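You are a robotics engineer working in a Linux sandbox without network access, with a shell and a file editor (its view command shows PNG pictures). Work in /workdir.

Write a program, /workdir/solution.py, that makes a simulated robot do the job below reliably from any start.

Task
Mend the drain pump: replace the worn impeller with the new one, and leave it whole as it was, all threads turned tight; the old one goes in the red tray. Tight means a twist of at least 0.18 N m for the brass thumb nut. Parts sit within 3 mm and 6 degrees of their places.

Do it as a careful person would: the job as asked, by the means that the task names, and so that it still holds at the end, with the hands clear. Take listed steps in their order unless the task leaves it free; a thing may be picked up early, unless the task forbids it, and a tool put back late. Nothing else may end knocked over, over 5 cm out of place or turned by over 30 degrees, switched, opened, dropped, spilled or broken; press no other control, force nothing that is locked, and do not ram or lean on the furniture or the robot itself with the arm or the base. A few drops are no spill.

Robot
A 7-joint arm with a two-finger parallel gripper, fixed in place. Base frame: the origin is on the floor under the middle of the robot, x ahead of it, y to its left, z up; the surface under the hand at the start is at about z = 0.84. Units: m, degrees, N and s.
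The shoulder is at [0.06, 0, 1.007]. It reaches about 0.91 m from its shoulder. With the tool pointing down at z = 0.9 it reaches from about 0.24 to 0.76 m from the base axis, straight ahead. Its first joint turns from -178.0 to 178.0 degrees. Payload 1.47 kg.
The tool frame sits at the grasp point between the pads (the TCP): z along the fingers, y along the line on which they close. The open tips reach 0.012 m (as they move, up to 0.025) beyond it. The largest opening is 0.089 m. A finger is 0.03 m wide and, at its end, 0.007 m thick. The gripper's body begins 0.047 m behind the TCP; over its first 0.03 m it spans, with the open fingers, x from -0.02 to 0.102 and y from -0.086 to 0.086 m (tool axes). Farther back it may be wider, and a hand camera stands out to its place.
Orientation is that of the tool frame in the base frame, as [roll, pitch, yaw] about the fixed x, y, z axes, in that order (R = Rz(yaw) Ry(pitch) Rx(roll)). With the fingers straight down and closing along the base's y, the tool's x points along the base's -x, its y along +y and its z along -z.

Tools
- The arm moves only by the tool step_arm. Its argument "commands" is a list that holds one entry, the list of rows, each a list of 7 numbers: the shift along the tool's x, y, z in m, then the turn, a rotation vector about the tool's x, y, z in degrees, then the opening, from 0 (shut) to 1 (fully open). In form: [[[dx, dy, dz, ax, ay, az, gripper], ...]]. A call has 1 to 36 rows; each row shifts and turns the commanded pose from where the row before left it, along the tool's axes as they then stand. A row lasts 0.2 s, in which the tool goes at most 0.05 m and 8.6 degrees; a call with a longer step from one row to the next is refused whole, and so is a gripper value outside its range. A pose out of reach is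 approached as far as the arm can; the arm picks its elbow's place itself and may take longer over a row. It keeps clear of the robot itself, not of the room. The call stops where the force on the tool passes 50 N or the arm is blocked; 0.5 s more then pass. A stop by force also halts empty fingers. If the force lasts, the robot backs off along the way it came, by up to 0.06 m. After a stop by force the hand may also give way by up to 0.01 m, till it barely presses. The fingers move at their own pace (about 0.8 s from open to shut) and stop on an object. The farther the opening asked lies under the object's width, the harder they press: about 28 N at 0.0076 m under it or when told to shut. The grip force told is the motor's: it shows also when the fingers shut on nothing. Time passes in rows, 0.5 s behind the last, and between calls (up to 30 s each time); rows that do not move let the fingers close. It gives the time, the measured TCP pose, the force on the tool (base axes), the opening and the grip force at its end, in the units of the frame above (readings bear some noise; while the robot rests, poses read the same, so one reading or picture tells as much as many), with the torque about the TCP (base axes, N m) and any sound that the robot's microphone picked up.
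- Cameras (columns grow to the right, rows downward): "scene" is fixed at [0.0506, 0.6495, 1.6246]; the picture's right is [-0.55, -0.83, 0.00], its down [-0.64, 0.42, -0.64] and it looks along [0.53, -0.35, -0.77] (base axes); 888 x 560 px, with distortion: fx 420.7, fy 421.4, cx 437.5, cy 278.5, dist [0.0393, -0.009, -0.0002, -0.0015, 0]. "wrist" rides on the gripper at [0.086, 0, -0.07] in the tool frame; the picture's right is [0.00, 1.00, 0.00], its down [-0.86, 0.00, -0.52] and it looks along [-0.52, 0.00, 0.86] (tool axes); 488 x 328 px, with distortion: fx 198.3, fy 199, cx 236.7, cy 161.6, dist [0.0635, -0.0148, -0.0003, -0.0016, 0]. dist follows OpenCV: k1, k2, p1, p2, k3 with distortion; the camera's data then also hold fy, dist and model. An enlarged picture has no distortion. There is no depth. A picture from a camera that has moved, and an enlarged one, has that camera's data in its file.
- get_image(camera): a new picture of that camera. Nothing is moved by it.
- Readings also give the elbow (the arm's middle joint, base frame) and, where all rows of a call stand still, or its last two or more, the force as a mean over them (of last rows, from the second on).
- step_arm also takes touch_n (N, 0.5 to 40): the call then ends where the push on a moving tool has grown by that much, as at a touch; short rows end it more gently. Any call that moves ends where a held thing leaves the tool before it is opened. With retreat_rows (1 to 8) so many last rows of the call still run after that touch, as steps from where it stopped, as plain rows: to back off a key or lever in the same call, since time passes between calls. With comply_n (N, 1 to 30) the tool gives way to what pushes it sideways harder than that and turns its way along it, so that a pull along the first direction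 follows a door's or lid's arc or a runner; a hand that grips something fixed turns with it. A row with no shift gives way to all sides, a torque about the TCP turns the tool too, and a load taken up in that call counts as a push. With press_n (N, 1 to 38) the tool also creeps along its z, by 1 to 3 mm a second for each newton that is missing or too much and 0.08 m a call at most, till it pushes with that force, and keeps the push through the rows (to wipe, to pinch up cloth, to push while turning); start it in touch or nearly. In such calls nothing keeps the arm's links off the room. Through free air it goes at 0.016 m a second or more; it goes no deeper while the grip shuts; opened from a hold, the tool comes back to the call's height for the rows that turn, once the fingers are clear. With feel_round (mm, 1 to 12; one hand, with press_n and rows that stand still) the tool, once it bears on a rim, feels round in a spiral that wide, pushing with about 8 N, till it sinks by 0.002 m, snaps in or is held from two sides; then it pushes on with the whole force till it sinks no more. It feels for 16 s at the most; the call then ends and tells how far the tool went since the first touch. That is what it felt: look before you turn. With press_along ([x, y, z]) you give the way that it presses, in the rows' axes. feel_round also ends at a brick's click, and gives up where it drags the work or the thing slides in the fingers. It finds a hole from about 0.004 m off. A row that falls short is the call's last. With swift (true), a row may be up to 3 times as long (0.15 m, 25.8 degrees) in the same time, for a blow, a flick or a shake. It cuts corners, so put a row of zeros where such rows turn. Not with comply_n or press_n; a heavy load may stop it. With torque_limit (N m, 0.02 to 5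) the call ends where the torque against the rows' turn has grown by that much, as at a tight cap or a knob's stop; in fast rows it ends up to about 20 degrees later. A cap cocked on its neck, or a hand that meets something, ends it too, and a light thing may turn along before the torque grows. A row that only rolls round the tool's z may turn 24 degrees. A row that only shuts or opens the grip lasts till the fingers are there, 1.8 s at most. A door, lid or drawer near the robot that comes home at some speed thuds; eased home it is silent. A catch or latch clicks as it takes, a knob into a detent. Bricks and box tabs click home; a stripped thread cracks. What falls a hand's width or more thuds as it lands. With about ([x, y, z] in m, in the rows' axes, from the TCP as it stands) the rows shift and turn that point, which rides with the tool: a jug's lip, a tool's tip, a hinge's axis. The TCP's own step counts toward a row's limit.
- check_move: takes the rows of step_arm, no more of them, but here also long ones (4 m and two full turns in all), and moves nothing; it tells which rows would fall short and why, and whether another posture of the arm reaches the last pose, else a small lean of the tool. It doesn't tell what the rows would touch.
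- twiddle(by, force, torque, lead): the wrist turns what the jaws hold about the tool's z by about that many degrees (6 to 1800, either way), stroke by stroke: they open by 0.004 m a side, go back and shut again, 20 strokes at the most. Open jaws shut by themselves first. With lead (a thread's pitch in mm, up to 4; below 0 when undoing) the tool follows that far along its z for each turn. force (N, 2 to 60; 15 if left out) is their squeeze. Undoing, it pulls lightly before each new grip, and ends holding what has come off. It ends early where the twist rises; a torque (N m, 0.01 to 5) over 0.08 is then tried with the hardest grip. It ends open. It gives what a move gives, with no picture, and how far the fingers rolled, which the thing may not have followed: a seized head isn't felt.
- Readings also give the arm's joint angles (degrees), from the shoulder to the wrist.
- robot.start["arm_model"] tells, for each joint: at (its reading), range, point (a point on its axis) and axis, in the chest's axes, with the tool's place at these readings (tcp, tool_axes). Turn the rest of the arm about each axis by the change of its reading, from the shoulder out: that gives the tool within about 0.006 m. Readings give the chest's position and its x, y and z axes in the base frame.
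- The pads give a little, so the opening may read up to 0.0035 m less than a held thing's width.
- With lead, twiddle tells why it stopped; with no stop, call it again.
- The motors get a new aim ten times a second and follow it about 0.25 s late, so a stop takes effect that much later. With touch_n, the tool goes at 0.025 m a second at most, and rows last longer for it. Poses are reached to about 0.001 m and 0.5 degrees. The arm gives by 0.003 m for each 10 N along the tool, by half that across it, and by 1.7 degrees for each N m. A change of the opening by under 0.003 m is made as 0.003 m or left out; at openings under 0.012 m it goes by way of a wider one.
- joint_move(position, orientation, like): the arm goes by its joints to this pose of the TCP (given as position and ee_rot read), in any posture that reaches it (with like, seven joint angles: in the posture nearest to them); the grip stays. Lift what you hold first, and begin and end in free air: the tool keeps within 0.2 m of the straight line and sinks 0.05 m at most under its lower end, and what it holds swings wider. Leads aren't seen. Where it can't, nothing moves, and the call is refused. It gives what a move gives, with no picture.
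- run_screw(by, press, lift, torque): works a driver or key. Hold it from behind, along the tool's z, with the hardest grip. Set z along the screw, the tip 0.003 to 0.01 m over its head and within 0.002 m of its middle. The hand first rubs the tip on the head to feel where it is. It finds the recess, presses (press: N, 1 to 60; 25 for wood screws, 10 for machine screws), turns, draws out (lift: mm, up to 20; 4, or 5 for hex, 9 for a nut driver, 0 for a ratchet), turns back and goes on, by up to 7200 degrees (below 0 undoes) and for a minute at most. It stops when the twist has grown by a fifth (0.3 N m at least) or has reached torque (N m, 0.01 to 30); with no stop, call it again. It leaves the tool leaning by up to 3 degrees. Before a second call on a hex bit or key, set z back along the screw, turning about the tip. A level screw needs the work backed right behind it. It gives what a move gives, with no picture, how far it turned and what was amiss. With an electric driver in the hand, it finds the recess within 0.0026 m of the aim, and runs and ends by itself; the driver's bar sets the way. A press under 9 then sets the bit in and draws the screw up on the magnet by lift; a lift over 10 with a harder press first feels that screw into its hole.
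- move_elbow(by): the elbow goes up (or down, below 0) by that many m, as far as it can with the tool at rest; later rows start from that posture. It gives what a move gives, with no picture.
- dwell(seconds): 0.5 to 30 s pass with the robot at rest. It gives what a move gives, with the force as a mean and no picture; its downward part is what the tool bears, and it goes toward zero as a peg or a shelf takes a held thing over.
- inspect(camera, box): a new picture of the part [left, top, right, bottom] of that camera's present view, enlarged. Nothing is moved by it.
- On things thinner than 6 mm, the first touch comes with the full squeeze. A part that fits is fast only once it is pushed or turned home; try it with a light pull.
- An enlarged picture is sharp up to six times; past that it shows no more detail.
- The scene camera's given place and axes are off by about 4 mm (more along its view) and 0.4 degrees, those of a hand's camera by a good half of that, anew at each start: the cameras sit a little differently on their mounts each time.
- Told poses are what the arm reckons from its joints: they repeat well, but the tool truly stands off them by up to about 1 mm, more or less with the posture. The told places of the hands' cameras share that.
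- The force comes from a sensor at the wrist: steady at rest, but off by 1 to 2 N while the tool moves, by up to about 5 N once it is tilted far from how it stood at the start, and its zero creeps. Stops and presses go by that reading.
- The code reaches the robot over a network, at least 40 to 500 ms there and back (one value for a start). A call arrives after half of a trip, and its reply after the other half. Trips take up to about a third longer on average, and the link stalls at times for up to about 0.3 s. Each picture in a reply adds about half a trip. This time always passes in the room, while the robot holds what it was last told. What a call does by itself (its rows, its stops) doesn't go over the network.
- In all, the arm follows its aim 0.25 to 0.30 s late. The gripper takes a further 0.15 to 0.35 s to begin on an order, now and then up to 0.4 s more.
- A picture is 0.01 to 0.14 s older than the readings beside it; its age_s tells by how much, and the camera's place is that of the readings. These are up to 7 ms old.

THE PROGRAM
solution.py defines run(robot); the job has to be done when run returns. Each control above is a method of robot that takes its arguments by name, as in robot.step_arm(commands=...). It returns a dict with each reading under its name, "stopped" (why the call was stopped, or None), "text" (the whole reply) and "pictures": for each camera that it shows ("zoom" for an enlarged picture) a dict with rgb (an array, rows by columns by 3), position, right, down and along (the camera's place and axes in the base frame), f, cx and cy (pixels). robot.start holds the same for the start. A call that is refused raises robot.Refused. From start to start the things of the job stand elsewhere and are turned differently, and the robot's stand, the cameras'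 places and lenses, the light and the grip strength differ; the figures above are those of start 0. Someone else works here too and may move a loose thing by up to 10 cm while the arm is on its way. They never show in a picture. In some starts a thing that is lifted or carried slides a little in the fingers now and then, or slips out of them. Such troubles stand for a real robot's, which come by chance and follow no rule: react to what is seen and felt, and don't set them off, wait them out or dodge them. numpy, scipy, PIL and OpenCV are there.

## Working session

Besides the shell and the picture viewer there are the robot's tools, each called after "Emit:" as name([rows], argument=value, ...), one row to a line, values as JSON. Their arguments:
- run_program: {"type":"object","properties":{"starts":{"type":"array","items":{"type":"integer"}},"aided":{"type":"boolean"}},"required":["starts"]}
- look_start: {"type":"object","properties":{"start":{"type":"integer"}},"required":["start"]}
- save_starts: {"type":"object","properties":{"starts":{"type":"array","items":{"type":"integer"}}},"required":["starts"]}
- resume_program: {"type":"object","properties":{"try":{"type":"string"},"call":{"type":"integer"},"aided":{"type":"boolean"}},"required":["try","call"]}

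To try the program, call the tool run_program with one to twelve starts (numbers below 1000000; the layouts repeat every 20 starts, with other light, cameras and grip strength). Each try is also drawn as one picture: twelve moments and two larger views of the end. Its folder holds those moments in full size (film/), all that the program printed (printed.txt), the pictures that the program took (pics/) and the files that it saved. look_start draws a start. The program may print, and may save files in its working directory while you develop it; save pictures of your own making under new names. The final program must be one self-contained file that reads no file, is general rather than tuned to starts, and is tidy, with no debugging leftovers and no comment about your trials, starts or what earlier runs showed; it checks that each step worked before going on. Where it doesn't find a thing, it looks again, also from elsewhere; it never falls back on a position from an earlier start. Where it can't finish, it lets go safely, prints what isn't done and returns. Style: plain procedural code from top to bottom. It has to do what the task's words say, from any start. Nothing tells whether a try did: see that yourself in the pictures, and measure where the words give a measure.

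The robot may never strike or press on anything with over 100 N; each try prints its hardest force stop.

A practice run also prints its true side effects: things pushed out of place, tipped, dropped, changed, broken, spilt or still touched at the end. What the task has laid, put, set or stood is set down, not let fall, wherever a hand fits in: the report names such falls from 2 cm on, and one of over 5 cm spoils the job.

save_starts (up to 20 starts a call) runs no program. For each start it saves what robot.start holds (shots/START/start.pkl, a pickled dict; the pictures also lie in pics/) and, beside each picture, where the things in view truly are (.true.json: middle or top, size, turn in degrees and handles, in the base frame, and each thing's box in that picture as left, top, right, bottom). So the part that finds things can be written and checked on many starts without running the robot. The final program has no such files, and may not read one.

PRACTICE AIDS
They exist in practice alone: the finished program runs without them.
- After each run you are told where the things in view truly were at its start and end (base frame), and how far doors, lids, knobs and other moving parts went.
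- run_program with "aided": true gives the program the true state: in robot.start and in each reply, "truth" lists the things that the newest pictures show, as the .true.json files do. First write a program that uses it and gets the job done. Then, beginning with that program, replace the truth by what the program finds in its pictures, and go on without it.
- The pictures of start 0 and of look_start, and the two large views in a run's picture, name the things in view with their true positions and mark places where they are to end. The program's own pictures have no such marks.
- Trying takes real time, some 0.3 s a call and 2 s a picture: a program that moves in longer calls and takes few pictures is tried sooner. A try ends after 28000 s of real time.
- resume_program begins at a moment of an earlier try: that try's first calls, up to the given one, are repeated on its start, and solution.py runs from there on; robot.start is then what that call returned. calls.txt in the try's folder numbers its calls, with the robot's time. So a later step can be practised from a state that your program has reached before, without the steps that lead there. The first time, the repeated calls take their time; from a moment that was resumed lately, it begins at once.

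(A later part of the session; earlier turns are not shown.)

```bash
cd /workdir/dev && wc -l *.py && cat p0_head.py p1_shapes.py
```

```text
  108 base.py
   12 build.py
   90 debug.py
   76 e1.py
   11 ed.py
   44 exp_drop.py
   20 exp_tight.py
   23 models.py
   62 p0_head.py
  125 p1_shapes.py
  175 p2_vision.py
  298 p3_arm.py
  435 p4_job.py
   14 t1.py
   17 t2.py
   29 t3.py
   14 t4.py
    5 t5.py
    9 t6.py
   43 tools.py
  283 vision.py
   18 vt.py
 1911 total
"""Mends the drain pump: takes it apart, swaps the impeller, puts it together and tightens both nuts.

Lengths are in m and angles in degrees, except in the shapes' drawings, which are in mm.
Poses are 4 x 4 matrices. A part's own frame stands at the middle of its foot, with y along the studs.
"""
from types import SimpleNamespace

import cv2
import numpy as np
from scipy.spatial.transform import Rotation


class Trouble(Exception):
    """A step did not work out; it may be tried again."""


# ---------------------------------------------------------------- poses

def pose(position=(0, 0, 0), yaw=0.0):
    T = np.eye(4)
    T[:3, :3] = Rotation.from_euler('z', yaw, degrees=True).as_matrix()
    T[:3, 3] = position
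    return T


def nudged(T, by):
    """T shifted (m) and turned (rad) along its own axes."""
    D = pose(by[:3])
    D[:3, :3] = Rotation.from_rotvec(by[3:]).as_matrix()
    return T @ D


def between(A, B):
    """The shift (m) and turn (rad) along A's axes that lead to B."""
    D = np.linalg.inv(A) @ B
    return np.r_[D[:3, 3], Rotation.from_matrix(D[:3, :3]).as_rotvec()]


def raised(T, height):
    return pose([0, 0, height]) @ T


def carry(T, points):
    return np.asarray(points, float) @ T[:3, :3].T + T[:3, 3]


def yaw_of(T):
    return np.degrees(np.arctan2(-T[0, 1], T[1, 1]))


def lean_of(T):
    return np.degrees(np.arccos(min(1.0, abs(T[2, 2]))))


def apart(A, B):
    return np.linalg.norm(A[:2, 3] - B[:2, 3])


def wrap(angle, period=360.0):
    return (angle + period / 2) % period - period / 2


# ---------------------------------------------------------------- shapes

def disc(r, x=0.0, y=0.0):
    return [(x, y, r)]


def slab(dx, dy, r=0.05, x=0.0, y=0.0):
    return [(x + i * (dx / 2 - r), y + j * (dy / 2 - r), r) for i in (-1, 1) for j in (-1, 1)]


def flange(r_middle, r_end):
    return disc(r_middle) + disc(r_end, 0, -48) + disc(r_end, 0, 48)


def hull(discs):
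    """The corners of the convex hull of some discs, the first one repeated at the end."""
    angles = np.arange(180) * np.pi / 90
    cloud = np.vstack([np.c_[x + r * np.cos(angles), y + r * np.sin(angles)] for x, y, r in discs])
    ring = cloud[cv2.convexHull(cloud.astype(np.float32), returnPoints=False)[:, 0]]
    return np.vstack([ring, ring[:1]])


def outline(discs, z, spacing):
    """Evenly spaced points round a hull (m), with their tangents."""
    ring = hull(discs)
    run = np.r_[0, np.cumsum(np.linalg.norm(np.diff(ring, axis=0), axis=1))]
    n = 4 * max(5, int(run[-1] / spacing / 4))
    at = (np.arange(n) + 0.5) * run[-1] / n
    ahead, behind = [np.c_[np.interp((at + d) % run[-1], run, ring[:, 0]),
                           np.interp((at + d) % run[-1], run, ring[:, 1]), np.full(n, z)] for d in (0.2, -0.2)]
    way = ahead - behind
    return (ahead + behind) / 2000, way / np.linalg.norm(way, axis=1)[:, None]


def solid_of(discs, low, high):
    """A prism as half-spaces, rows of an outward normal and its distance (m); the foot comes last."""
    ring = cv2.approxPolyDP(hull(discs)[:-1].astype(np.float32), 0.06, True)[:, 0].astype(float)
    normals = (np.roll(ring, -1, 0) - ring)[:, ::-1] * [1, -1]
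    normals /= np.linalg.norm(normals, axis=1)[:, None]
    sides = np.c_[normals, np.zeros(len(ring)), (normals * ring).sum(1) / 1000]
    return np.vstack([sides, [0, 0, 1, high / 1000], [0, 0, -1, -low / 1000]])


def carry_solid(T, solid):
    normals = solid[:, :3] @ T[:3, :3].T
    return np.c_[normals, solid[:, 3] + normals @ T[:3, 3]]


def outside(solid, points):
    """About how far each point lies outside a solid."""
    return (points @ solid[:, :3].T - solid[:, 3]).max(1)


def hides(solid, points, eye):
    """Whether a solid stands between each point and the eye."""
    room = solid[:, 3] - 0.0001 - points @ solid[:, :3].T
    rate = (eye - points) @ solid[:, :3].T + 1e-12
    share = room / rate
    return np.where(rate < 0, share, 0).max(1) < np.where(rate > 0, share, 1).min(1)


def shape_of(points, ways, solids, skin, colour, period):
    return SimpleNamespace(points=points, ways=ways, solids=solids, skin=skin, colour=colour, period=period,
                           radius=np.linalg.norm(np.vstack([points, skin])[:, :2], axis=1).max())


def drawing(prisms=(), marks=(), blinds=(), paint=(), colour=None, period=360, spacing=2.0):
    """A thing to look for; it looks the same after a turn by period (0: after any turn).

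    prisms (discs, foot, top) give edges and hide what is behind them; marks (discs, z) only give
    edges; blinds only hide; paint (discs, z) are loops that lie on the thing's colour."""
    solids = [solid_of(*prism) for prism in [*prisms, *blinds]]
    edges = [np.hstack(outline(discs, z, spacing)) for discs, z in marks]
    for discs, low, high in prisms:
        for z, inward in ((high, -0.0005), (low, 0.0005)):
            loop = np.hstack(outline(discs, z, spacing))
            edges.append(loop[np.all([outside(s, loop[:, :3] + [0, 0, inward]) > -0.0002 for s in solids], 0)])
    edges = np.vstack(edges)
    skin = np.vstack([outline(discs, z, 4 * spacing)[0] for discs, z in paint])
    return shape_of(edges[:, :3], edges[:, 3:], solids, skin, colour, period)


def assembly(pieces):
    """Shapes at their poses as one shape, with the first one's colour and period."""
    first = pieces[0][0]
    return shape_of(np.vstack([carry(T, shape.points) for shape, T in pieces]),
                    np.vstack([shape.ways @ T[:3, :3].T for shape, T in pieces]),
                    [carry_solid(T, solid) for shape, T in pieces for solid in shape.solids],
                    first.skin, first.colour, first.period)


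# Colours are ranges of log(red / green) and of log(blue / green).
BLUE, SLATE = (-1.3, -0.1, 0.12, 1.0), (-0.45, -0.02, 0.0, 0.4)
CREAM, GREY = (-0.03, 0.14, -0.26, 0.02), (-0.08, 0.12, -0.2, 0.08)
BRASS, YELLOW = (0.0, 0.7, -2.5, -0.2), (0.0, 0.35, -2.5, -0.55)
RED, BROWN = (0.6, 2.5, -0.7, 0.4), (0.25, 0.75, -0.8, -0.2)

STUD_HOLES = [disc(3.6, 0, -48), disc(3.6, 0, 48)]
NUT = drawing([(disc(13.25), 10, 20)], [(disc(3.5), 20)], [(disc(8), 0, 10)],
              [(disc(6), 20), (disc(11), 20)], BRASS, 0, 1.2)
COVER = drawing([(flange(27, 10.5), 0, 6)], [(hole, 6) for hole in STUD_HOLES] + [(disc(8), 26)],
                [(disc(11.3), 6, 25.5)], [(flange(23, 7.5), 6)], BLUE, 180)
PLATE = drawing([(flange(29, 12), 0, 6)], [(hole, 6) for hole in STUD_HOLES + [disc(9.3)]], [],
                [(flange(25, 8), 6), (disc(14), 6)], CREAM, 180)
CHAMBER = drawing([(disc(28), 0, 27), (disc(8, 0, -48), 0, 27), (disc(8, 0, 48), 0, 27)],
                  [(hole, 27) for hole in STUD_HOLES + [disc(21)]],
                  [(slab(6, 84), 0, 27), (slab(15, 50, 1, 20, -36), 6, 20)],
                  [(disc(24.5), 27), (slab(2, 30, 1, 20, -44), 20), (slab(8, 30, 1, 20, -44), 20)], GREY, 360)
CAP = drawing([(disc(7.9), 0.4, 10.8)], [], [], [(disc(3), 10.8), (disc(6), 10.8)], YELLOW, 0, 1.0)
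NEW, WORN = [drawing([(disc(18), 0, 3), (disc(9), 3, 16), (slab(36, 3), 3, 15), (slab(3, 36), 3, vane)],
                     [(slab(8.5, 8.5), 16)], [], [(disc(7.3), 16), (disc(14), 3)], colour, period, 1.0)
             for vane, colour, period in ((15, GREY, 90), (8, BROWN, 180))]
TRAY = drawing([], [(slab(100, 120, 13), 25), (slab(95, 115, 10.5), 25)], [],
               [(slab(70, 90, 5), 4), (slab(45, 60, 5), 4)], RED, 180, 4.0)
MOTOR = drawing([(slab(120, 170, 3), 0, 10), (flange(29, 12), 78, 84)], [(disc(21), 84)],
                [(slab(56, 84), 10, 50), (slab(30, 44, 2, -30, 0), 15, 48), (disc(24), 50, 78),
                 (disc(3, 0, -48), 84, 129), (disc(3, 0, 48), 84, 129)],
                [(slab(108, 158, 3), 10)], SLATE, 180, 2.5)

# How far a pose may be off its guess, in shift (m) and turn (rad).
LEVEL = [0.004, 0.004, 0.0002, 0.002, 0.002, 0.08]
UPRIGHT = [0.004, 0.004, 0.004, 0.002, 0.002, 0.08]
FREE = [0.004, 0.004, 0.004, 0.05, 0.05, 0.08]
```

```bash
cd /workdir/dev && cat p2_vision.py
```

```text
# ---------------------------------------------------------------- pictures

def view_of(picture, error=np.zeros(6), screens=()):
    """A picture with its camera; error is how the camera sits off its told pose, screens hide things."""
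    told = np.eye(4)
    told[:3] = np.c_[picture['right'], picture['down'], picture['along'], picture['position']]
    told[:3, :3] = Rotation.from_matrix(told[:3, :3]).as_matrix()
    dist = picture.get('dist')
    return SimpleNamespace(rgb=cv2.GaussianBlur(picture['rgb'].astype(np.float32), (0, 0), 0.8),
                           told=told, camera=nudged(told, error), screens=list(screens),
                           f=np.array([picture['f'], picture.get('fy', picture['f'])]),
                           centre=np.array([picture['cx'], picture['cy']]),
                           dist=np.zeros(5) if dist is None else dist)


def project(view, points, camera=None):
    local = carry(np.linalg.inv(view.camera if camera is None else camera), points)
    x, y = [np.clip(local[..., k] / np.maximum(local[..., 2], 1e-3), -1.8, 1.8) for k in (0, 1)]
    k1, k2, p1, p2, k3 = view.dist
    r2 = x * x + y * y
    gain = 1 + r2 * (k1 + r2 * (k2 + r2 * k3))
    return np.stack([x * gain + 2 * p1 * x * y + p2 * (r2 + 2 * x * x),
                     y * gain + 2 * p2 * x * y + p1 * (r2 + 2 * y * y)], -1) * view.f + view.centre


def sample(view, pixels):
    pixels = pixels.astype(np.float32)
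    return cv2.remap(view.rgb, pixels[..., 0], pixels[..., 1], cv2.INTER_LINEAR, borderMode=cv2.BORDER_REPLICATE)


def framed(view, pixels):
    return np.all((pixels > 3) & (pixels < np.array(view.rgb.shape[1::-1]) - 4), -1)


def unhidden(solids, points, eye):
    seen = np.ones(len(points), bool)
    for solid in solids:
        seen[seen] = ~hides(solid, points[seen], eye)
    return seen


def visible(view, shape, T, points):
    """Which of a shape's points are in the picture, hidden neither by the shape nor by a screen."""
    points = carry(T, points)
    solids = [carry_solid(T, solid) for solid in shape.solids] + view.screens
    return framed(view, project(view, points)) & unhidden(solids, points, view.camera[:3, 3])


def tint(rgb, colour):
    """1 where a pixel has the colour, fading to 0 beside it."""
    level = np.log(rgb + 4)
    red, blue = level[..., 0] - level[..., 1], level[..., 2] - level[..., 1]
    miss = np.max([colour[0] - red, red - colour[1], colour[2] - blue, blue - colour[3]], 0)
    return np.clip(1 - miss / 0.08, 0, 1) * (rgb.max(-1) > 25)


def painted(view, shape, T):
    """The share of a shape's visible skin that has its colour."""
    skin = shape.skin[visible(view, shape, T, shape.skin)]
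    return tint(sample(view, project(view, carry(T, skin))[None]), shape.colour).mean() if len(skin) else 0.0


def plan_view(view, centre, half, cell):
    """The picture laid flat at the centre's height: rows run along y, columns along x."""
    span = np.arange(-half, half + 1) * cell
    x, y = np.meshgrid(centre[0] + span, centre[1] + span)
    pixels = project(view, np.stack([x, y, np.full_like(x, centre[2])], -1))
    return sample(view, pixels), framed(view, pixels)


def gradients(rgb):
    return [cv2.Sobel(np.log(rgb + 30), cv2.CV_32F, k, 1 - k) / 8 for k in (1, 0)]


def search(view, shape, guess, reach, swing=180.0, count=1):
    """The likeliest poses of an upright shape within reach (m) and swing (degrees) of a guess."""
    cell = max(0.0007, shape.radius / 55, reach / 200)
    n, rim = int(reach / cell) + 1, int(shape.radius / cell) + 2
    if reach > 0.03 or swing > 30:
        seen = np.flatnonzero(unhidden(shape.solids, shape.points * [0.98, 0.98, 1], np.array([0, 0, 5.0])))
    else:
        seen = np.flatnonzero(visible(view, shape, guess, shape.points))
    seen = seen[::max(1, len(seen) // 130)]
    points, ways = shape.points[seen], shape.ways[seen]
    edges, paint = {}, {}
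    for z in np.unique(points[:, 2]):
        rgb, valid = plan_view(view, guess[:3, 3] + [0, 0, z], n + rim, cell)
        dx, dy = gradients(rgb)
        field = np.stack([(dx * dx - dy * dy).sum(-1), 2 * (dx * dy).sum(-1)], -1)
        field *= (valid / (np.linalg.norm(field, axis=-1) + 0.025 ** 2))[..., None]
        edges[z] = cv2.split(cv2.GaussianBlur(field, (0, 0), 0.8))
    for z in np.unique(shape.skin[:, 2]):
        rgb, valid = plan_view(view, guess[:3, 3] + [0, 0, z], n + rim, cell)
        paint[z] = (tint(rgb, shape.colour) * valid).astype(np.float32)

    def window(layer, x, y):
        i, j = rim + round(y / cell), rim + round(x / cell)
        return layer[i:i + 2 * n + 1, j:j + 2 * n + 1]

    swing = min(swing, shape.period / 2)
    best, best_yaw = np.full((2 * n + 1,) * 2, -1.0, np.float32), np.zeros((2 * n + 1,) * 2)
    for yaw in yaw_of(guess) + np.linspace(-swing, swing, 2 * int(swing / np.degrees(2 * cell / shape.radius)) + 1):
        turn, score = pose(yaw=yaw), np.zeros_like(best)
        for (x, y, _), z, (a, b, _) in zip(carry(turn, points), points[:, 2], carry(turn, ways)):
            for layer, weight in zip(edges[z], (b * b - a * a, -2 * a * b)):
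                score += window(layer, x, y) * np.float32(weight / len(points))
        for (x, y, _), z in zip(carry(turn, shape.skin), shape.skin[:, 2]):
            score += window(paint[z], x, y) * np.float32(0.5 / len(shape.skin))
        best_yaw[score > best] = yaw
        best = np.maximum(best, score)
    found = []
    for _ in range(count):
        i, j = np.unravel_index(best.argmax(), best.shape)
        found.append(pose([(j - n) * cell, (i - n) * cell, 0]) @ guess @ pose(yaw=best_yaw[i, j] - yaw_of(guess)))
        best[max(0, i - 10):i + 11, max(0, j - 10):j + 11] = -1
    return found


def edges_near(view, shape, T, reach):
    """For each visible point of the outline, the picture's edges that cross its normal within reach."""
    seen = visible(view, shape, T, shape.points)
    points = shape.points[seen]
    if len(points) < 20:
        return None
    pixels = project(view, carry(T, points))
    way = project(view, carry(T, points + 1e-4 * shape.ways[seen])) - pixels
    way /= np.linalg.norm(way, axis=1)[:, None] + 1e-12
    normal = way[:, ::-1] * [1, -1]
    scale = view.f[0] / np.linalg.norm(carry(T, points.mean(0)) - view.camera[:3, 3])
    offsets = np.arange(-int(2 * reach * scale) - 6, int(2 * reach * scale) + 7) / 2
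    across = pixels[:, None] + normal[:, None] * offsets[:, None]
    profile = np.log(np.mean([sample(view, across + s * way[:, None]) for s in (-1.5, 0, 1.5)], 0) + 30)
    slope = np.linalg.norm(profile[:, 3:] - profile[:, :-3], axis=-1) / 1.5
    left, middle, right = slope[:, :-2], slope[:, 1:-1], slope[:, 2:]
    peak = (middle > left) & (middle >= right)
    places = offsets[2:-3] + 0.25 + 0.25 * (left - right) / np.minimum(left - 2 * middle + right, -1e-9) * peak
    return SimpleNamespace(view=view, points=points, pixels=pixels, normal=normal, scale=scale,
                           places=places, strength=peak * middle ** 2 / (middle ** 2 + 0.035 ** 2))


def fit(views, shape, T, freedom, reach=0.002, error=None):
    """Pulls a shape's outline onto the edges in some views, from up to reach (m) away.

    With error, the camera's error is fitted too. Gives the pose, the share of the outline
    that met an edge, and that error."""
    spread = np.r_[freedom, [] if error is None else [0.003] * 3 + [0.006] * 3]
    state = np.r_[np.zeros(6), [] if error is None else error]

    def misses(found, s):
        return [((project(e.view, carry(nudged(T, s[:6]), e.points), None if error is None else nudged(e.view.told, s[6:]))
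                  - e.pixels) * e.normal).sum(1) for e in found]

    for span in (reach, reach / 2, reach / 4, 0.0):
        if error is not None:
            for view in views:
                view.camera = nudged(view.told, state[6:])
        found = [edges_near(view, shape, nudged(T, state[:6]), 2 * span + 0.0005) for view in views]
        if any(e is None for e in found):
            return T, 0.0, error
        here = np.concatenate(misses(found, state))
        slopes = np.stack([(np.concatenate(misses(found, state + 1e-5 * unit)) - here) / 1e-5 for unit in np.eye(len(state))], 1)
        for _ in range(5):
            gaps, weights = [], []
            for e, at in zip(found, misses(found, state)):
                gap = e.places - at[:, None]
                pull = e.strength * np.exp(-0.5 * (gap / max(0.7, e.scale * max(0.6 * span, 0.00025))) ** 2)
                pick = np.arange(len(at)), pull.argmax(1)
                gaps.append(gap[pick])
                weights.append(pull[pick])
            weighted = slopes.T * np.concatenate(weights) / 4
            state = state + np.linalg.solve(weighted @ slopes + np.diag(spread ** -2.0),
                                            weighted @ np.concatenate(gaps) - state / spread ** 2)
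    return nudged(T, state[:6]), min(np.mean(w > 0.2) for w in weights), state[6:]
```

```bash
cd /workdir/dev && cat p3_arm.py
```

```text
# ---------------------------------------------------------------- the arm

arm = SimpleNamespace()  # the last readings, the pose last asked for, the camera's error, what is held
job = SimpleNamespace()  # the pump's pose and the parts

WIDE = 0.089     # largest opening
TRAVEL = 0.18    # height of the TCP over the bench at which it passes over the pump
WRIST = 158.0    # the last joint is used up to this angle, either way
GIVE = 0.0003    # how far the arm gives along the tool, m per N
PITCH = 0.001    # of the studs' thread
TIGHT = 0.28     # twist to reach on a nut, N m


def note(reply):
    arm.tool = pose(reply['position'])
    arm.tool[:3, :3] = Rotation.from_euler('xyz', reply['ee_rot'], degrees=True).as_matrix()
    arm.wrist, arm.width = reply['joint angles'][6], reply['grip_width']
    arm.force, arm.twist = np.array(reply['wrist_force']), reply['torque'][2]


def pointing_down(position, heading):
    """A tool pose; at heading 180 the camera is ahead of the fingers, at 90 it is to their right."""
    return pose(position, heading) @ np.diag([-1.0, 1, -1, 1])


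def bearing(T):
    x, y = T[:2, 3] - arm.shoulder[:2]
    return np.degrees(np.arctan2(y, x))


def within_reach(T):
    """T, or the pose nearest to it at its height that a tool pointing down reaches."""
    way = T[:2, 3] - arm.shoulder[:2]
    farthest = 0.076 + np.sqrt(0.635 ** 2 - (T[2, 3] + 0.247 - arm.shoulder[2]) ** 2)
    distance = np.linalg.norm(way)
    return pose([*way * (np.clip(distance, 0.21, farthest) / distance - 1), 0]) @ T


def wrist_for(T):
    return wrap(180 - yaw_of(T) + bearing(T))


def tip_reach(width):
    """How far the finger tips stand beyond the TCP at this opening."""
    return float(np.interp(width, [0, 0.015, 0.03, 0.045, 0.06, 0.075, WIDE],
                           [0.0242, 0.025, 0.0249, 0.0235, 0.0208, 0.0173, 0.0121]))


def step(moves, **options):
    """Runs shifts and turns along the tool's axes, one a row; tells whether a stop cut them short."""
    for first in range(0, len(moves), 36):
        batch = moves[first:first + 36]
        rows = [[*map(float, m[:3]), *map(float, np.degrees(m[3:])), arm.opening / WIDE] for m in batch]
        reply = arm.robot.step_arm(commands=[rows], **options)
        note(reply)
        for move in batch:
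            arm.aim = nudged(arm.aim, move)
        slack = between(arm.tool, arm.aim)
        astray = np.linalg.norm(slack[:3]) > 0.0015 or np.linalg.norm(slack[3:]) > 0.015
        if reply['stopped'] or (astray and np.linalg.norm(arm.force) < 3):
            arm.aim = arm.tool
        if arm.held and arm.width < arm.held_width - 0.004:
            part, arm.held = arm.held, None
            if not part.mounted:
                part.pose = pose([*arm.tool[:2, 3], job.pump[2, 3]], yaw_of(arm.tool @ arm.grasp))
            raise Trouble(f'the {part.name} slipped out of the fingers')
        if reply['stopped']:
            return True
    return False


def glide(goal, stride=0.04, **options):
    """Takes the tool straight to a pose, turning the way the wrist allows; tells whether it was stopped."""
    start = arm.aim
    turn = arm.wrist - wrist_for(goal) + wrap(bearing(goal) - bearing(start))
    turn += wrap(yaw_of(goal) - yaw_of(start) - turn)
    lean = between(pose(yaw=turn) @ start, goal) * [0, 0, 0, 1, 1, 1]
    way = goal[:3, 3] - start[:3, 3]
    n = int(max(np.linalg.norm(way) / stride, (abs(turn) + np.degrees(np.linalg.norm(lean))) / 8)) + 1
    path = [nudged(pose(yaw=turn * k / n) @ start, lean * k / n) for k in range(n + 1)]
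    for k, T in enumerate(path):
        T[:3, 3] = start[:3, 3] + way * k / n
    return step([between(A, B) for A, B in zip(path, path[1:])], **options)


def move(goal, stride=0.04, **options):
    """A glide that has to arrive."""
    if glide(goal, stride, **options):
        raise Trouble('the hand met something on its way')
    if np.linalg.norm(arm.tool[:3, 3] - goal[:3, 3]) > 0.008:
        raise Trouble('a place is out of reach')


def lift(height, stride=0.04, **options):
    """Takes the tool up (down, below 0) from where it is aimed; tells whether it was stopped."""
    n = int(abs(height) / stride) + 1
    return step([np.r_[arm.aim[2, :3] * height / n, 0, 0, 0]] * n, **options)


def sink(height, force):
    """Lowers the tool to a height, or till something bears it; mere rubbing only holds it up for a moment."""
    for _ in range(6):
        before = arm.tool[2, 3]
        if not lift(height - arm.aim[2, 3], 0.0015, touch_n=force) or before - arm.tool[2, 3] < 0.001:
            return


def press(force):
    """Presses down on what the tool touches, using the arm's give as a spring."""
    idle = arm.force[2]
    for _ in range(6):
        missing = force - (arm.force[2] - idle)
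        if missing < 3 or lift(-min(missing, 20) * GIVE, 0.0015):
            return


def settle(goal, tolerance=0.00035):
    """Brings the tool onto a nearby pose more exactly than a single move does."""
    move(goal, 0.004)
    for _ in range(6):
        miss = between(arm.tool, goal)
        if np.linalg.norm(miss * [1, 1, 0.3, 0.05, 0.05, 0.05]) < tolerance:
            return
        step([0.7 * miss])


def rise():
    """Takes the tool up to the height for travel."""
    height = job.pump[2, 3] + TRAVEL - arm.aim[2, 3]
    if height > 0.004 and glide(within_reach(raised(arm.aim, height)), 0.025):
        raise Trouble('the hand caught on something while rising')


def travel(T, heading, height=TRAVEL):
    rise()
    move(within_reach(pointing_down([*T[:2, 3], job.pump[2, 3] + height], heading)), 0.02 if arm.held else 0.04)


def roll(angle, stride=23.5, lead=0.0, **options):
    """Turns the tool about its axis (tightening, above 0), following a thread; tells whether it was stopped."""
    n = int(abs(angle) / stride) + 1
    return step([np.array([0, 0, lead * angle / 360, 0, 0, np.radians(angle)]) / n] * n, **options)


def set_opening(width):
    if width > 0:
        arm.held = None
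    if width != arm.opening:
        arm.opening = width
        step([np.zeros(6)])


# ---------------------------------------------------------------- looking

def finger_solids():
    end, half = tip_reach(arm.width) + 0.001, arm.width / 2
    return [carry_solid(arm.tool, np.array([[1, 0, 0, 0.016], [-1, 0, 0, 0.016], [0, 0, 1, end],
                                            [0, -side, 0, 0.0008 - half], [0, side, 0.5, half + 0.008 + 0.5 * end]]))
            for side in (-1, 1)]


def look(points, margin, past_held=True):
    """A picture by the hand's camera, enlarged to what lies within margin (m) of some points."""
    corners = points[:, None] + margin * np.array([[1, 0, 0], [-1, 0, 0], [0, 1, 0], [0, -1, 0]])
    size = np.array(arm.lens.rgb.shape[1::-1])
    pixels = project(arm.lens, corners.reshape(-1, 3), arm.tool @ arm.mount)
    middle = np.clip((pixels.min(0) + pixels.max(0)) / 2, 40, size - 40)
    low, high = np.clip(pixels.min(0), 0, middle - 40), np.clip(pixels.max(0), middle + 40, size)
    picture = arm.robot.inspect(camera='wrist', box=[int(v) for v in (*low, *high)])['pictures']['zoom']
    screens = finger_solids()
    if arm.held and past_held:
        screens += [carry_solid(arm.tool @ arm.grasp, solid) for solid in arm.held.shape.solids]
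    return view_of(picture, arm.error, screens)


def confirmed(view, shape, T, share):
    return share > 0.6 and painted(view, shape, T) > 0.3


def recognise(view, shape, guess, reach, swing):
    """The pose of an upright thing near a guess, or None; it keeps its height unless that is plainly off."""
    fits = [(start, *fit([view], shape, start, UPRIGHT)[:2]) for start in (guess, search(view, shape, guess, reach, swing)[0])]
    start, T, share = max(fits, key=lambda f: f[2])
    if abs(T[2, 3] - guess[2, 3]) < 0.0045:
        T, share, _ = fit([view], shape, start, LEVEL)
    return T if confirmed(view, shape, T, share) else None


def measure(shape, guess, reach=0.008, swing=10.0):
    return recognise(look(carry(guess, shape.points), reach), shape, guess, reach, swing)


def examine(shape, guess):
    """Goes over a place and looks for a thing there."""
    travel(guess, pick_heading(guess, facing(90), 15, facing(90)))
    return measure(shape, guess, 0.025, 180)


def sightings(view, shape, guess, reach):
    """Poses within reach of a guess at which a picture seems to show a thing, the likeliest first."""
    fits = [fit([view], shape, T, UPRIGHT, 0.004)[:2] for T in search(view, shape, guess, reach, count=4)]
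    fits.sort(key=lambda f: -f[1] - painted(view, shape, f[0]))
    return [raised(T, guess[2, 3] - T[2, 3]) for T, share in fits if confirmed(view, shape, T, share + 0.05)]


def find(name, shape, guess, taken=()):
    """Looks for a thing where it should be, then round there, then over the whole work place."""
    def mine(T):
        return T is not None and all(apart(T, other) > 0.015 for other in taken)

    T = examine(shape, guess)
    if mine(T):
        return T
    stations = [job.pump @ pose([x, y, 0]) for x in (-0.2, 0.02, 0.2) for y in (-0.22, 0, 0.22)]
    for station in [guess] + sorted(stations, key=lambda s: apart(s, guess)):
        station = pose([*station[:2, 3], job.pump[2, 3]], yaw_of(guess))
        travel(station, bearing(station) + 180, 0.28)
        for sighting in filter(mine, sightings(look(station[None, :3, 3], 0.16), shape, station, 0.14)):
            T = examine(shape, sighting)
            if mine(T):
                return T
    raise Trouble(f'the {name} is nowhere to be seen')


def facing(heading):
    """A heading given along the pump's axes, in the base frame."""
    return yaw_of(job.pump) + heading


def pump_shape():
    return assembly([(MOTOR, pose())] + [(p.shape, p.seat) for p in job.parts if p.mounted and p is not arm.held])


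def keep_pump(T):
    """Takes over a new pose of the pump, which stays level on the bench and faces the way it did."""
    if T is None:
        raise Trouble('the pump is not where it was')
    x, y, _ = carry(T, [0, 0, 0.1])
    job.pump = pose([x, y, job.pump[2, 3]], facing(wrap(yaw_of(T) - facing(0), 180)))


def visit_pump():
    keep_pump(find('pump', pump_shape(), job.pump))


def hand_points(opening):
    """Points on the underside of the fingers and of the gripper's body, in the tool frame."""
    end, half = tip_reach(opening), opening / 2
    fingers = [(x, side * (half + out), end - up) for x in (-0.015, 0, 0.015) for side in (-1, 1)
               for out, up in ((0, 0), (0.008, 0), (0.016, 0.02), (0.03, 0.045))]
    body = [(x, y, -0.047) for x in np.linspace(-0.025, 0.105, 7) for y in np.linspace(-0.086, 0.086, 9)]
    return np.array(fingers + body)


def room_for(tool, part):
    """How far the hand, coming down to this pose for a part, stays from the pump and the other parts."""
    points = carry(tool, hand_points(part.opening))
    others = [(pump_shape(), job.pump)] + [(p.shape, p.pose) for p in job.parts if not p.mounted and p is not part]
    return min(outside(carry_solid(T, solid)[:-1], points).min() for shape, T in others for solid in shape.solids)


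def pick_heading(T, heading, period, liked, part=None):
    """Of the headings a period apart, the one nearest the liked one that the wrist reaches and that leaves room."""
    def cost(option):
        tool = pointing_down(T[:3, 3] + [0, 0, part.grip if part else 0], option)
        squeeze = max(0.0, 0.008 - room_for(tool, part)) if part else 0.0
        return abs(wrap(option - liked)) + 1e4 * (abs(wrist_for(tool)) > WRIST + 8) + 5e4 * squeeze

    return min(heading + np.arange(0, 360, period), key=cost)


def free_spot(part):
    """Looks at the bench round a part's parking place and gives the nearest bare spot."""
    wanted = job.pump @ pose([*part.parking, 0])
    stand = wanted @ pose([0.05, 0, 0])
    travel(stand, pick_heading(stand, facing(0), 90, facing(90)))
    view = look(wanted[None, :3, 3], 0.16)
    centre, cell, half = wanted[:3, 3], 0.002, 90
    rgb, valid = plan_view(view, centre, half, cell)
    busy = np.linalg.norm(np.dstack(gradients(rgb)), axis=-1) > 0.06
    x, y = np.meshgrid(*[np.arange(-half, half + 1) * cell] * 2)
    cells = np.c_[x.ravel(), y.ravel(), np.zeros(x.size)] + centre
    seen = valid.ravel() & unhidden(view.screens, cells, view.camera[:3, 3])
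    seen = cv2.erode(seen.reshape(x.shape).astype(np.uint8), np.ones((9, 9))).ravel() > 0
    clutter = np.where(seen, busy.ravel(), 0.004)
    for other in job.parts:
        if not other.mounted and other is not part:
            clutter[np.linalg.norm(cells - other.pose[:3, 3], axis=1) < min(0.03, other.shape.radius + 0.005)] = 1

    def cost(spot):
        local = np.abs(carry(np.linalg.inv(spot), cells))
        under = (local[:, 0] < part.opening / 2 + 0.02) & (local[:, 1] < part.shape.radius + 0.012)
        room = room_for(pointing_down(spot[:3, 3] + [0, 0, part.grip], facing(90)), part)
        return clutter[under].mean() + 0.1 * apart(spot, wanted) + (room < 0.012) + 10 * apart(spot, within_reach(raised(spot, 0.1)))

    return min([wanted @ pose([dx, dy, 0]) for dx in (-0.02, 0, 0.02, 0.04, 0.06) for dy in np.arange(-5, 6) * 0.02], key=cost)
```

```bash
cd /workdir/dev && cat p4_job.py
```

```text
# ---------------------------------------------------------------- taking, carrying and fitting a part

def part_of(name, shape, seat, grip, opening, width, entry, parking=None, heading=90, period=180, push=0.0):
    """seat: its foot in the pump's frame; grip: height of the TCP over its foot; opening and width: of the
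    fingers round it and on it; entry: height over its seat at which it meets its studs or shaft; parking: where it
    waits, in the pump's frame; heading and period: how the hand may stand to it; push: N, for a push fit."""
    return SimpleNamespace(name=name, shape=shape, seat=pose(seat), grip=grip, opening=opening, width=width, entry=entry,
                           parking=parking, heading=heading, period=period, push=push, mounted=True, pose=None, tries=0)


def locate(part):
    """Finds a part from above, on the pump or on the bench."""
    if part.mounted:
        visit_pump()
        T = measure(part.shape, job.pump @ part.seat, 0.006, 180)
        if T is not None:
            return T
        part.mounted, part.pose = False, job.pump
    twins = [p.pose for p in job.parts if p.shape is part.shape and p is not part and not p.mounted]
    part.pose = find(part.name, part.shape, part.pose, twins)
    return part.pose


def approach(part):
    """Brings the open fingers round a part, looking on the way; gives the part's pose."""
    T = locate(part)
    wanted = facing(90) if part.shape.period == 0 else yaw_of(T) + part.heading
    heading = pick_heading(T, wanted, part.period, facing(part.heading + 10), None if part.mounted else part)
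    offset = heading - yaw_of(T)

    def hand_at(height):
        return pointing_down(T[:3, 3] + [0, 0, part.grip + height], heading if part.shape.period == 0 else yaw_of(T) + offset)

    set_opening(part.opening)
    travel(T, heading)
    views = []
    for height in (0.06, 0.03, 0.0):
        if height < 0.05 or not part.mounted:
            move(hand_at(height), touch_n=5)
            views.append(look(carry(T, part.shape.points), 0.008))
            before, T = T, recognise(views[-1], part.shape, T, 0.008, 10)
            if T is None or (height == 0 and apart(T, before) > 0.004):
                raise Trouble(f'the {part.name} is not where it was')
    from_all, share, _ = fit(views, part.shape, T, UPRIGHT)
    if share > 0.6 and abs(from_all[2, 3] - T[2, 3]) > 0.0018:
        T = from_all
    settle(hand_at(0))
    return T


def shut_on(part):
    set_opening(0)
    if abs(arm.width - part.width) > 0.004:
        set_opening(part.opening)
        raise Trouble(f'the fingers did not close on the {part.name}')
    arm.held, arm.held_width = part, arm.width


def clasp(part):
    """Grips a part and notes how it lies between the fingers."""
    T = approach(part)
    shut_on(part)
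    closer, share, _ = fit([look(carry(T, part.shape.points), 0.006, past_held=False)], part.shape, T, LEVEL)
    T = closer if share > 0.6 else T
    arm.grasp = arm.first_grasp = np.linalg.inv(arm.tool) @ T
    if part.mounted:
        part.seat = pose(part.seat[:3, 3], yaw_of(T) - yaw_of(job.pump))


def check_grasp():
    """Looks how the held part lies in the fingers now; tells whether it is still gripped well."""
    shape, before = arm.held.shape, arm.tool @ arm.grasp
    view = look(carry(before, shape.points), 0.01, past_held=False)
    T, share = max([fit([view], shape, start, FREE, 0.003)[:2] for start in (before, search(view, shape, before, 0.012, 12)[0])],
                   key=lambda f: f[1])
    if share < 0.6:
        return False
    arm.grasp = np.linalg.inv(arm.tool) @ T
    slide = between(arm.first_grasp, arm.grasp)
    if np.linalg.norm(slide[:3]) > 0.003 or np.linalg.norm(slide[3:5]) > 0.09:
        return False
    if shape.radius < 0.03:
        arm.grasp = np.linalg.inv(arm.tool) @ fit([view], shape, arm.tool @ arm.first_grasp, LEVEL)[0]
        return apart(arm.grasp, arm.first_grasp) < 0.001
    return True


def tool_for(goal, liked=90):
    """The tool pose that holds the part at a goal, or at one that looks the same."""
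    offset = yaw_of(arm.grasp)
    period = arm.held.shape.period
    heading = pick_heading(goal, yaw_of(goal) + offset, period, facing(liked)) if period else facing(liked)
    tool = pose(goal[:3, 3], heading - offset) @ np.linalg.inv(arm.grasp)
    if arm.held.shape.radius > 0.03 and lean_of(tool) < 6:
        return tool
    tool = pointing_down([0, 0, 0], heading)
    return pose(goal[:3, 3] - carry(tool, arm.grasp[:3, 3])) @ tool


def foot_height():
    return (arm.tool @ arm.grasp)[2, 3]


def set_down(goal, liked=90):
    """Lowers the held part onto a surface till it touches, lets go and looks that it stands there."""
    part = arm.held
    travel(goal, yaw_of(tool_for(goal, liked)))
    move(tool_for(raised(goal, 0.03), liked), touch_n=4)
    check_grasp()
    move(tool_for(raised(goal, 0.008), liked), 0.004, touch_n=3)
    if not lift(-0.018, 0.0015, touch_n=2.5):
        raise Trouble(f'nothing takes the weight of the {part.name}')
    T = arm.tool @ arm.grasp
    part.pose = pose([*T[:2, 3], goal[2, 3]], yaw_of(T))
    set_opening(part.opening)
    lift(0.035, touch_n=6)
    T = measure(part.shape, part.pose)
    if T is None:
        raise Trouble(f'the {part.name} does not stand where it was put')
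    part.pose = T


def take(part):
    """Takes a part off the pump or off the bench, unless it is in the hand."""
    if arm.held is part:
        return
    if part.mounted and part.shape is NUT:
        unscrew(part)
    else:
        clasp(part)
    if part.mounted and part.push:
        lift(0.02, 0.002, touch_n=40)
    if lift(part.entry + 0.008 if part.mounted else 0.03, 0.004, touch_n=10):
        set_opening(part.opening)
        raise Trouble(f'the {part.name} does not come away')
    part.mounted, part.pose = False, arm.tool @ arm.grasp


def park(part):
    spot = free_spot(part)
    take(part)
    set_down(spot)


def offer(part):
    """Holds a part just over its studs or shaft and looks at both; gives the pose from which to lower it.

    Each new try at a fit starts a little elsewhere."""
    for _ in range(4):
        take(part)
        visit_pump()
        move(tool_for(job.pump @ raised(part.seat, part.entry + 0.008), part.heading), touch_n=4)
        keep_pump(measure(pump_shape(), job.pump))
        if check_grasp():
            break
        set_down(free_spot(part))
    else:
        raise Trouble(f'the {part.name} keeps sliding in the fingers')
    aside = pose(yaw=137.5 * part.tries)[:2, 0] * 0.0005 * np.sqrt(max(0, part.tries - 1))
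    part.tries += 1
    return job.pump @ pose([*aside, part.entry + 0.0025]) @ part.seat


def over_seat(part):
    """How far the held part's foot is above its seat."""
    return foot_height() - (job.pump @ part.seat)[2, 3]


def check_seated(part):
    """Lets go of a part on the pump and looks that it lies on its seat."""
    part.mounted = True
    set_opening(part.opening)
    lift(0.035, touch_n=6)
    seat = job.pump @ part.seat
    T = measure(part.shape, seat)
    if T is None or np.linalg.norm(T[:3, 3] - seat[:3, 3]) > 0.003:
        raise Trouble(f'the {part.name} does not lie on its seat')


def slide_on(part):
    """Slides the chamber, the plate or the cover down over both studs."""
    settle(tool_for(offer(part)))
    sink(arm.tool[2, 3] - over_seat(part) - 0.004, 4)
    if over_seat(part) > 0.002:
        lift(part.entry + 0.008 - over_seat(part), 0.004, touch_n=10)
        raise Trouble(f'the {part.name} does not slide down the studs')
    check_seated(part)


def push_on(part):
    """Pushes the impeller or the cap onto the shaft, then presses it home with the finger tips."""
    settle(tool_for(offer(part), part.heading))
    sink(arm.tool[2, 3] - over_seat(part) + part.entry - 0.005, 4)
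    if over_seat(part) > part.entry - 0.002 and part.entry > 0.01:
        lift(0.008)
        raise Trouble(f'the {part.name} missed the shaft')
    lift(-0.004 - over_seat(part), 0.0015, touch_n=16)
    part.mounted = True
    set_opening(part.opening)
    top = (job.pump @ part.seat)[2, 3] + part.top
    lift(top + 0.05 - arm.tool[2, 3], touch_n=6)
    set_opening(part.straddle)
    settle(pointing_down([*job.pump[:2, 3], top + 0.05], yaw_of(arm.tool)), 0.0007)
    lift(-0.03, 0.002, touch_n=3)
    press(40)
    proud = arm.tool[2, 3] - tip_reach(part.straddle) - top
    lift(top + 0.05 - arm.aim[2, 3])
    if proud > 0.0015:
        raise Trouble(f'the {part.name} does not go home')
    check_seated(part)


# ---------------------------------------------------------------- the nuts

def regrip(nut, wrist):
    """Opens the fingers round a nut on its stud, turns the wrist to an angle and grips again."""
    set_opening(nut.opening)
    roll(wrist - arm.wrist)
    T = job.pump @ raised(nut.seat, nut.undone)
    settle(pointing_down(T[:3, 3] + [0, 0, nut.grip], yaw_of(arm.aim)), 0.0008)
    arm.idle_force, arm.idle_twist = arm.force, arm.twist
    shut_on(nut)
    arm.grasp = arm.first_grasp = np.linalg.inv(arm.tool) @ T


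def turn_nut(nut, angle, stride=23.5, **options):
    """Turns the gripped nut along its thread; tells whether the twist stopped it."""
    wrist = arm.wrist
    stopped = roll(angle, stride, PITCH, **options)
    nut.undone = max(0.0, nut.undone - PITCH * (arm.wrist - wrist) / 360)
    return stopped


def on_thread():
    """Pulls lightly at the gripped nut; tells whether the thread holds it."""
    for _ in range(3):
        step([np.array([0, 0, -0.0018, 0, 0, 0]), np.zeros(6), np.zeros(6)])
        if arm.force[2] < arm.idle_force[2] - 2.5:
            return True
    return False


def reach_nut(nut):
    """Brings the open fingers round a nut on its stud and notes how far it stands off its seat."""
    T = approach(nut)
    if not nut.mounted:
        raise Trouble(f'the {nut.name} is not on its stud')
    nut.undone = max(0.0, T[2, 3] - (job.pump @ nut.seat)[2, 3])


def unscrew(nut):
    reach_nut(nut)
    for _ in range(12):
        regrip(nut, WRIST)
        turn_nut(nut, -2 * WRIST)
        if not on_thread():
            return
    raise Trouble(f'the {nut.name} does not come off')


def start_nut(nut):
    """Sets a nut on its stud and turns it till the thread has caught."""
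    goal = raised(offer(nut), 0.003)
    roll(-WRIST - arm.wrist)
    settle(tool_for(goal, yaw_of(arm.aim) - yaw_of(job.pump)))
    arm.idle_force = arm.force
    if not lift(-0.013, 0.001, touch_n=2.5):
        raise Trouble(f'the {nut.name} missed its stud')
    nut.undone = over_seat(nut)
    lift(-0.0007)
    turn_nut(nut, WRIST - arm.wrist, torque_limit=0.1)
    if not on_thread():
        raise Trouble(f'the {nut.name} did not catch the thread')
    nut.mounted = True


def screw_on(nut):
    if nut.mounted:
        reach_nut(nut)
    else:
        start_nut(nut)
    for _ in range(12):
        regrip(nut, -WRIST)
        if turn_nut(nut, 2 * WRIST, torque_limit=0.1):
            return check_seated(nut)
    raise Trouble(f'the {nut.name} turns without end')


def tighten(nut):
    """Turns a nut on in small steps, reading the twist at rest after each."""
    reach_nut(nut)
    regrip(nut, 0.0)
    most = 0.0
    while most < TIGHT and arm.wrist < 140:
        turn_nut(nut, 3.0)
        most = max(most, arm.twist - arm.idle_twist)
    if most < 0.8 * TIGHT:
        raise Trouble(f'the {nut.name} does not get tight')
    check_seated(nut)


# ---------------------------------------------------------------- the job

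def begin(robot):
    """Reads the start and lists the parts."""
    arm.robot, arm.held, arm.opening, arm.error = robot, None, WIDE, np.zeros(6)
    note(robot.start)
    arm.aim = arm.tool
    arm.shoulder = np.add(robot.start['chest position'], robot.start['arm_model']['point'][0])
    arm.lens = view_of(robot.start['pictures']['wrist'])
    arm.mount = np.linalg.inv(arm.tool) @ arm.lens.told
    job.pump = pose([0.5, 0, 0.84])
    job.nuts = [part_of(f'{side} nut', NUT, (0, y, 0.123), 0.033, 0.037, 0.0263, 0.009, (-0.14, 1.5 * y), period=15)
                for side, y in (('left', 0.048), ('right', -0.048))]
    job.cover = part_of('cover', COVER, (0, 0, 0.117), 0.035, 0.036, 0.022, 0.012, (-0.225, -0.14))
    job.plate = part_of('wear plate', PLATE, (0, 0, 0.111), 0.0222, 0.07, 0.058, 0.018, (-0.225, 0))
    job.chamber = part_of('chamber', CHAMBER, (0, 0, 0.084), 0.03, 0.07, 0.056, 0.045, (-0.225, 0.145))
    job.cap = part_of('cap', CAP, (0, 0, 0.098), 0.0267, 0.03, 0.016, 0.006, (-0.14, 0), period=15, push=24)
    job.worn = part_of('worn impeller', WORN, (0, 0, 0.081), 0.0288, 0.05, 0.036, 0.022, (-0.14, -0.14), push=24)
    job.new = part_of('new impeller', NEW, (0, 0, 0.081), 0.03, 0.046, 0.0275, 0.022, (-0.14, 0.14), 135, 90, 24)
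    job.cap.top, job.cap.straddle, job.new.top, job.new.straddle = 0.012, 0.0, 0.016, 0.013
    job.new.mounted, job.new.pose = False, job.pump
    job.parts = [*job.nuts, job.cover, job.plate, job.chamber, job.cap, job.worn, job.new]


def spot_pump():
    """Finds the pump in the scene camera's picture, or else with the hand's camera from high up."""
    shape, bench = pump_shape(), job.pump[2, 3]
    view = view_of(arm.robot.get_image(camera='scene')['pictures']['scene'])
    yield from sightings(view, shape, pose([0.5, 0, bench]), 0.42)
    for side in (0, 35, -35, 70, -70):
        station = pose(yaw=side) @ pose([0.55, 0, bench])
        travel(station, side + 180, 0.38)
        yield from sightings(look(station[None, :3, 3], 0.3), shape, station, 0.22)


def survey():
    """Finds the pump, feels its height, and learns from three sides how the hand's camera sits."""
    shape = pump_shape()
    for T in spot_pump():
        T = pose(T[:3, 3], bearing(T) + wrap(yaw_of(T) - bearing(T), 180))
        above = within_reach(pointing_down(T[:3, 3] + [0, 0, 0.3], yaw_of(T) + 180))
        try:
            note(arm.robot.joint_move(position=[float(v) for v in above[:3, 3]],
                                      orientation=[float(v) for v in Rotation.from_matrix(above[:3, :3]).as_euler('xyz', degrees=True)],
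                                      like=[float(bearing(T)), 10, 0, 90, 0, 90, float(wrist_for(above))]))
            arm.aim = arm.tool
        except arm.robot.Refused:
            move(above)
        found = measure(shape, T, 0.04)
        if found is not None:
            break
    else:
        raise Trouble('the pump is nowhere to be seen')
    job.pump = found
    set_opening(0)
    boss = job.pump[2, 3] + 0.143 + tip_reach(0)
    move(pointing_down([*job.pump[:2, 3], boss + 0.025], facing(180)), touch_n=4)
    if not lift(-0.045, 0.0015, touch_n=2.5):
        raise Trouble('the pump is not where it was')
    job.pump = raised(job.pump, arm.tool[2, 3] - boss)
    rise()
    set_opening(WIDE)
    views = []
    for heading, height in ((180, 0.26), (270, TRAVEL), (180, TRAVEL), (90, TRAVEL)):
        travel(job.pump, facing(heading), height)
        views.append(look(carry(job.pump, shape.points), 0.008))
    T, error = job.pump, arm.error
    for reach in (0.006, 0.002):
        T, share, error = fit(views, shape, T, LEVEL, reach, error)
    if share < 0.6:
        raise Trouble('the pictures of the pump do not agree')
    job.pump, arm.error = T, error
    job.new.pose = job.pump @ pose([0, 0.2, 0.004])
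    job.tray = job.pump @ pose([-0.03, -0.2, 0])


def discard(part):
    """Sets the worn impeller down in the red tray."""
    job.tray = find('red tray', TRAY, job.tray)
    take(part)
    job.tray = find('red tray', TRAY, job.tray)
    set_down(raised(job.tray, 0.004), 180)
    if apart(part.pose, job.tray) > 0.03:
        raise Trouble(f'the {part.name} is not in the tray')


def fit_impeller(part):
    part.seat = job.worn.seat
    push_on(part)


def withdraw():
    """Takes the hand clear and looks that the pump is whole."""
    set_opening(WIDE)
    visit_pump()
    travel(job.pump, facing(180), 0.32)


def attempt(action, *things):
    """Does a step, and after trouble does it again; tells whether it got done."""
    for _ in range(4):
        try:
            action(*things)
            return True
        except (Trouble, arm.robot.Refused) as trouble:
            print(f'Trouble: {trouble}.')
    return False


def give_up():
    """Puts down what is held and takes the hand clear."""
    if arm.held and not arm.held.mounted:
        attempt(park, arm.held)
    set_opening(WIDE)
    attempt(rise)


def run(robot):
    begin(robot)
    steps = [('find the pump', survey)]
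    steps += [(f'take off the {part.name}', park, part) for part in (*job.nuts, job.cover, job.plate, job.chamber, job.cap)]
    steps += [('put the worn impeller in the red tray', discard, job.worn),
              ('fit the new impeller', fit_impeller, job.new),
              ('push on the cap', push_on, job.cap)]
    steps += [(f'put back the {part.name}', slide_on, part) for part in (job.chamber, job.plate, job.cover)]
    steps += [(f'screw on the {nut.name}', screw_on, nut) for nut in job.nuts]
    steps += [(f'tighten the {nut.name}', tighten, nut) for nut in job.nuts]
    steps += [('check the pump', withdraw)]
    for done, (_, action, *things) in enumerate(steps):
        if not attempt(action, *things):
            give_up()
            print('Not done: ' + '; '.join(words for words, *_ in steps[done:]) + '.')
            return
    print('The pump is mended.')
```

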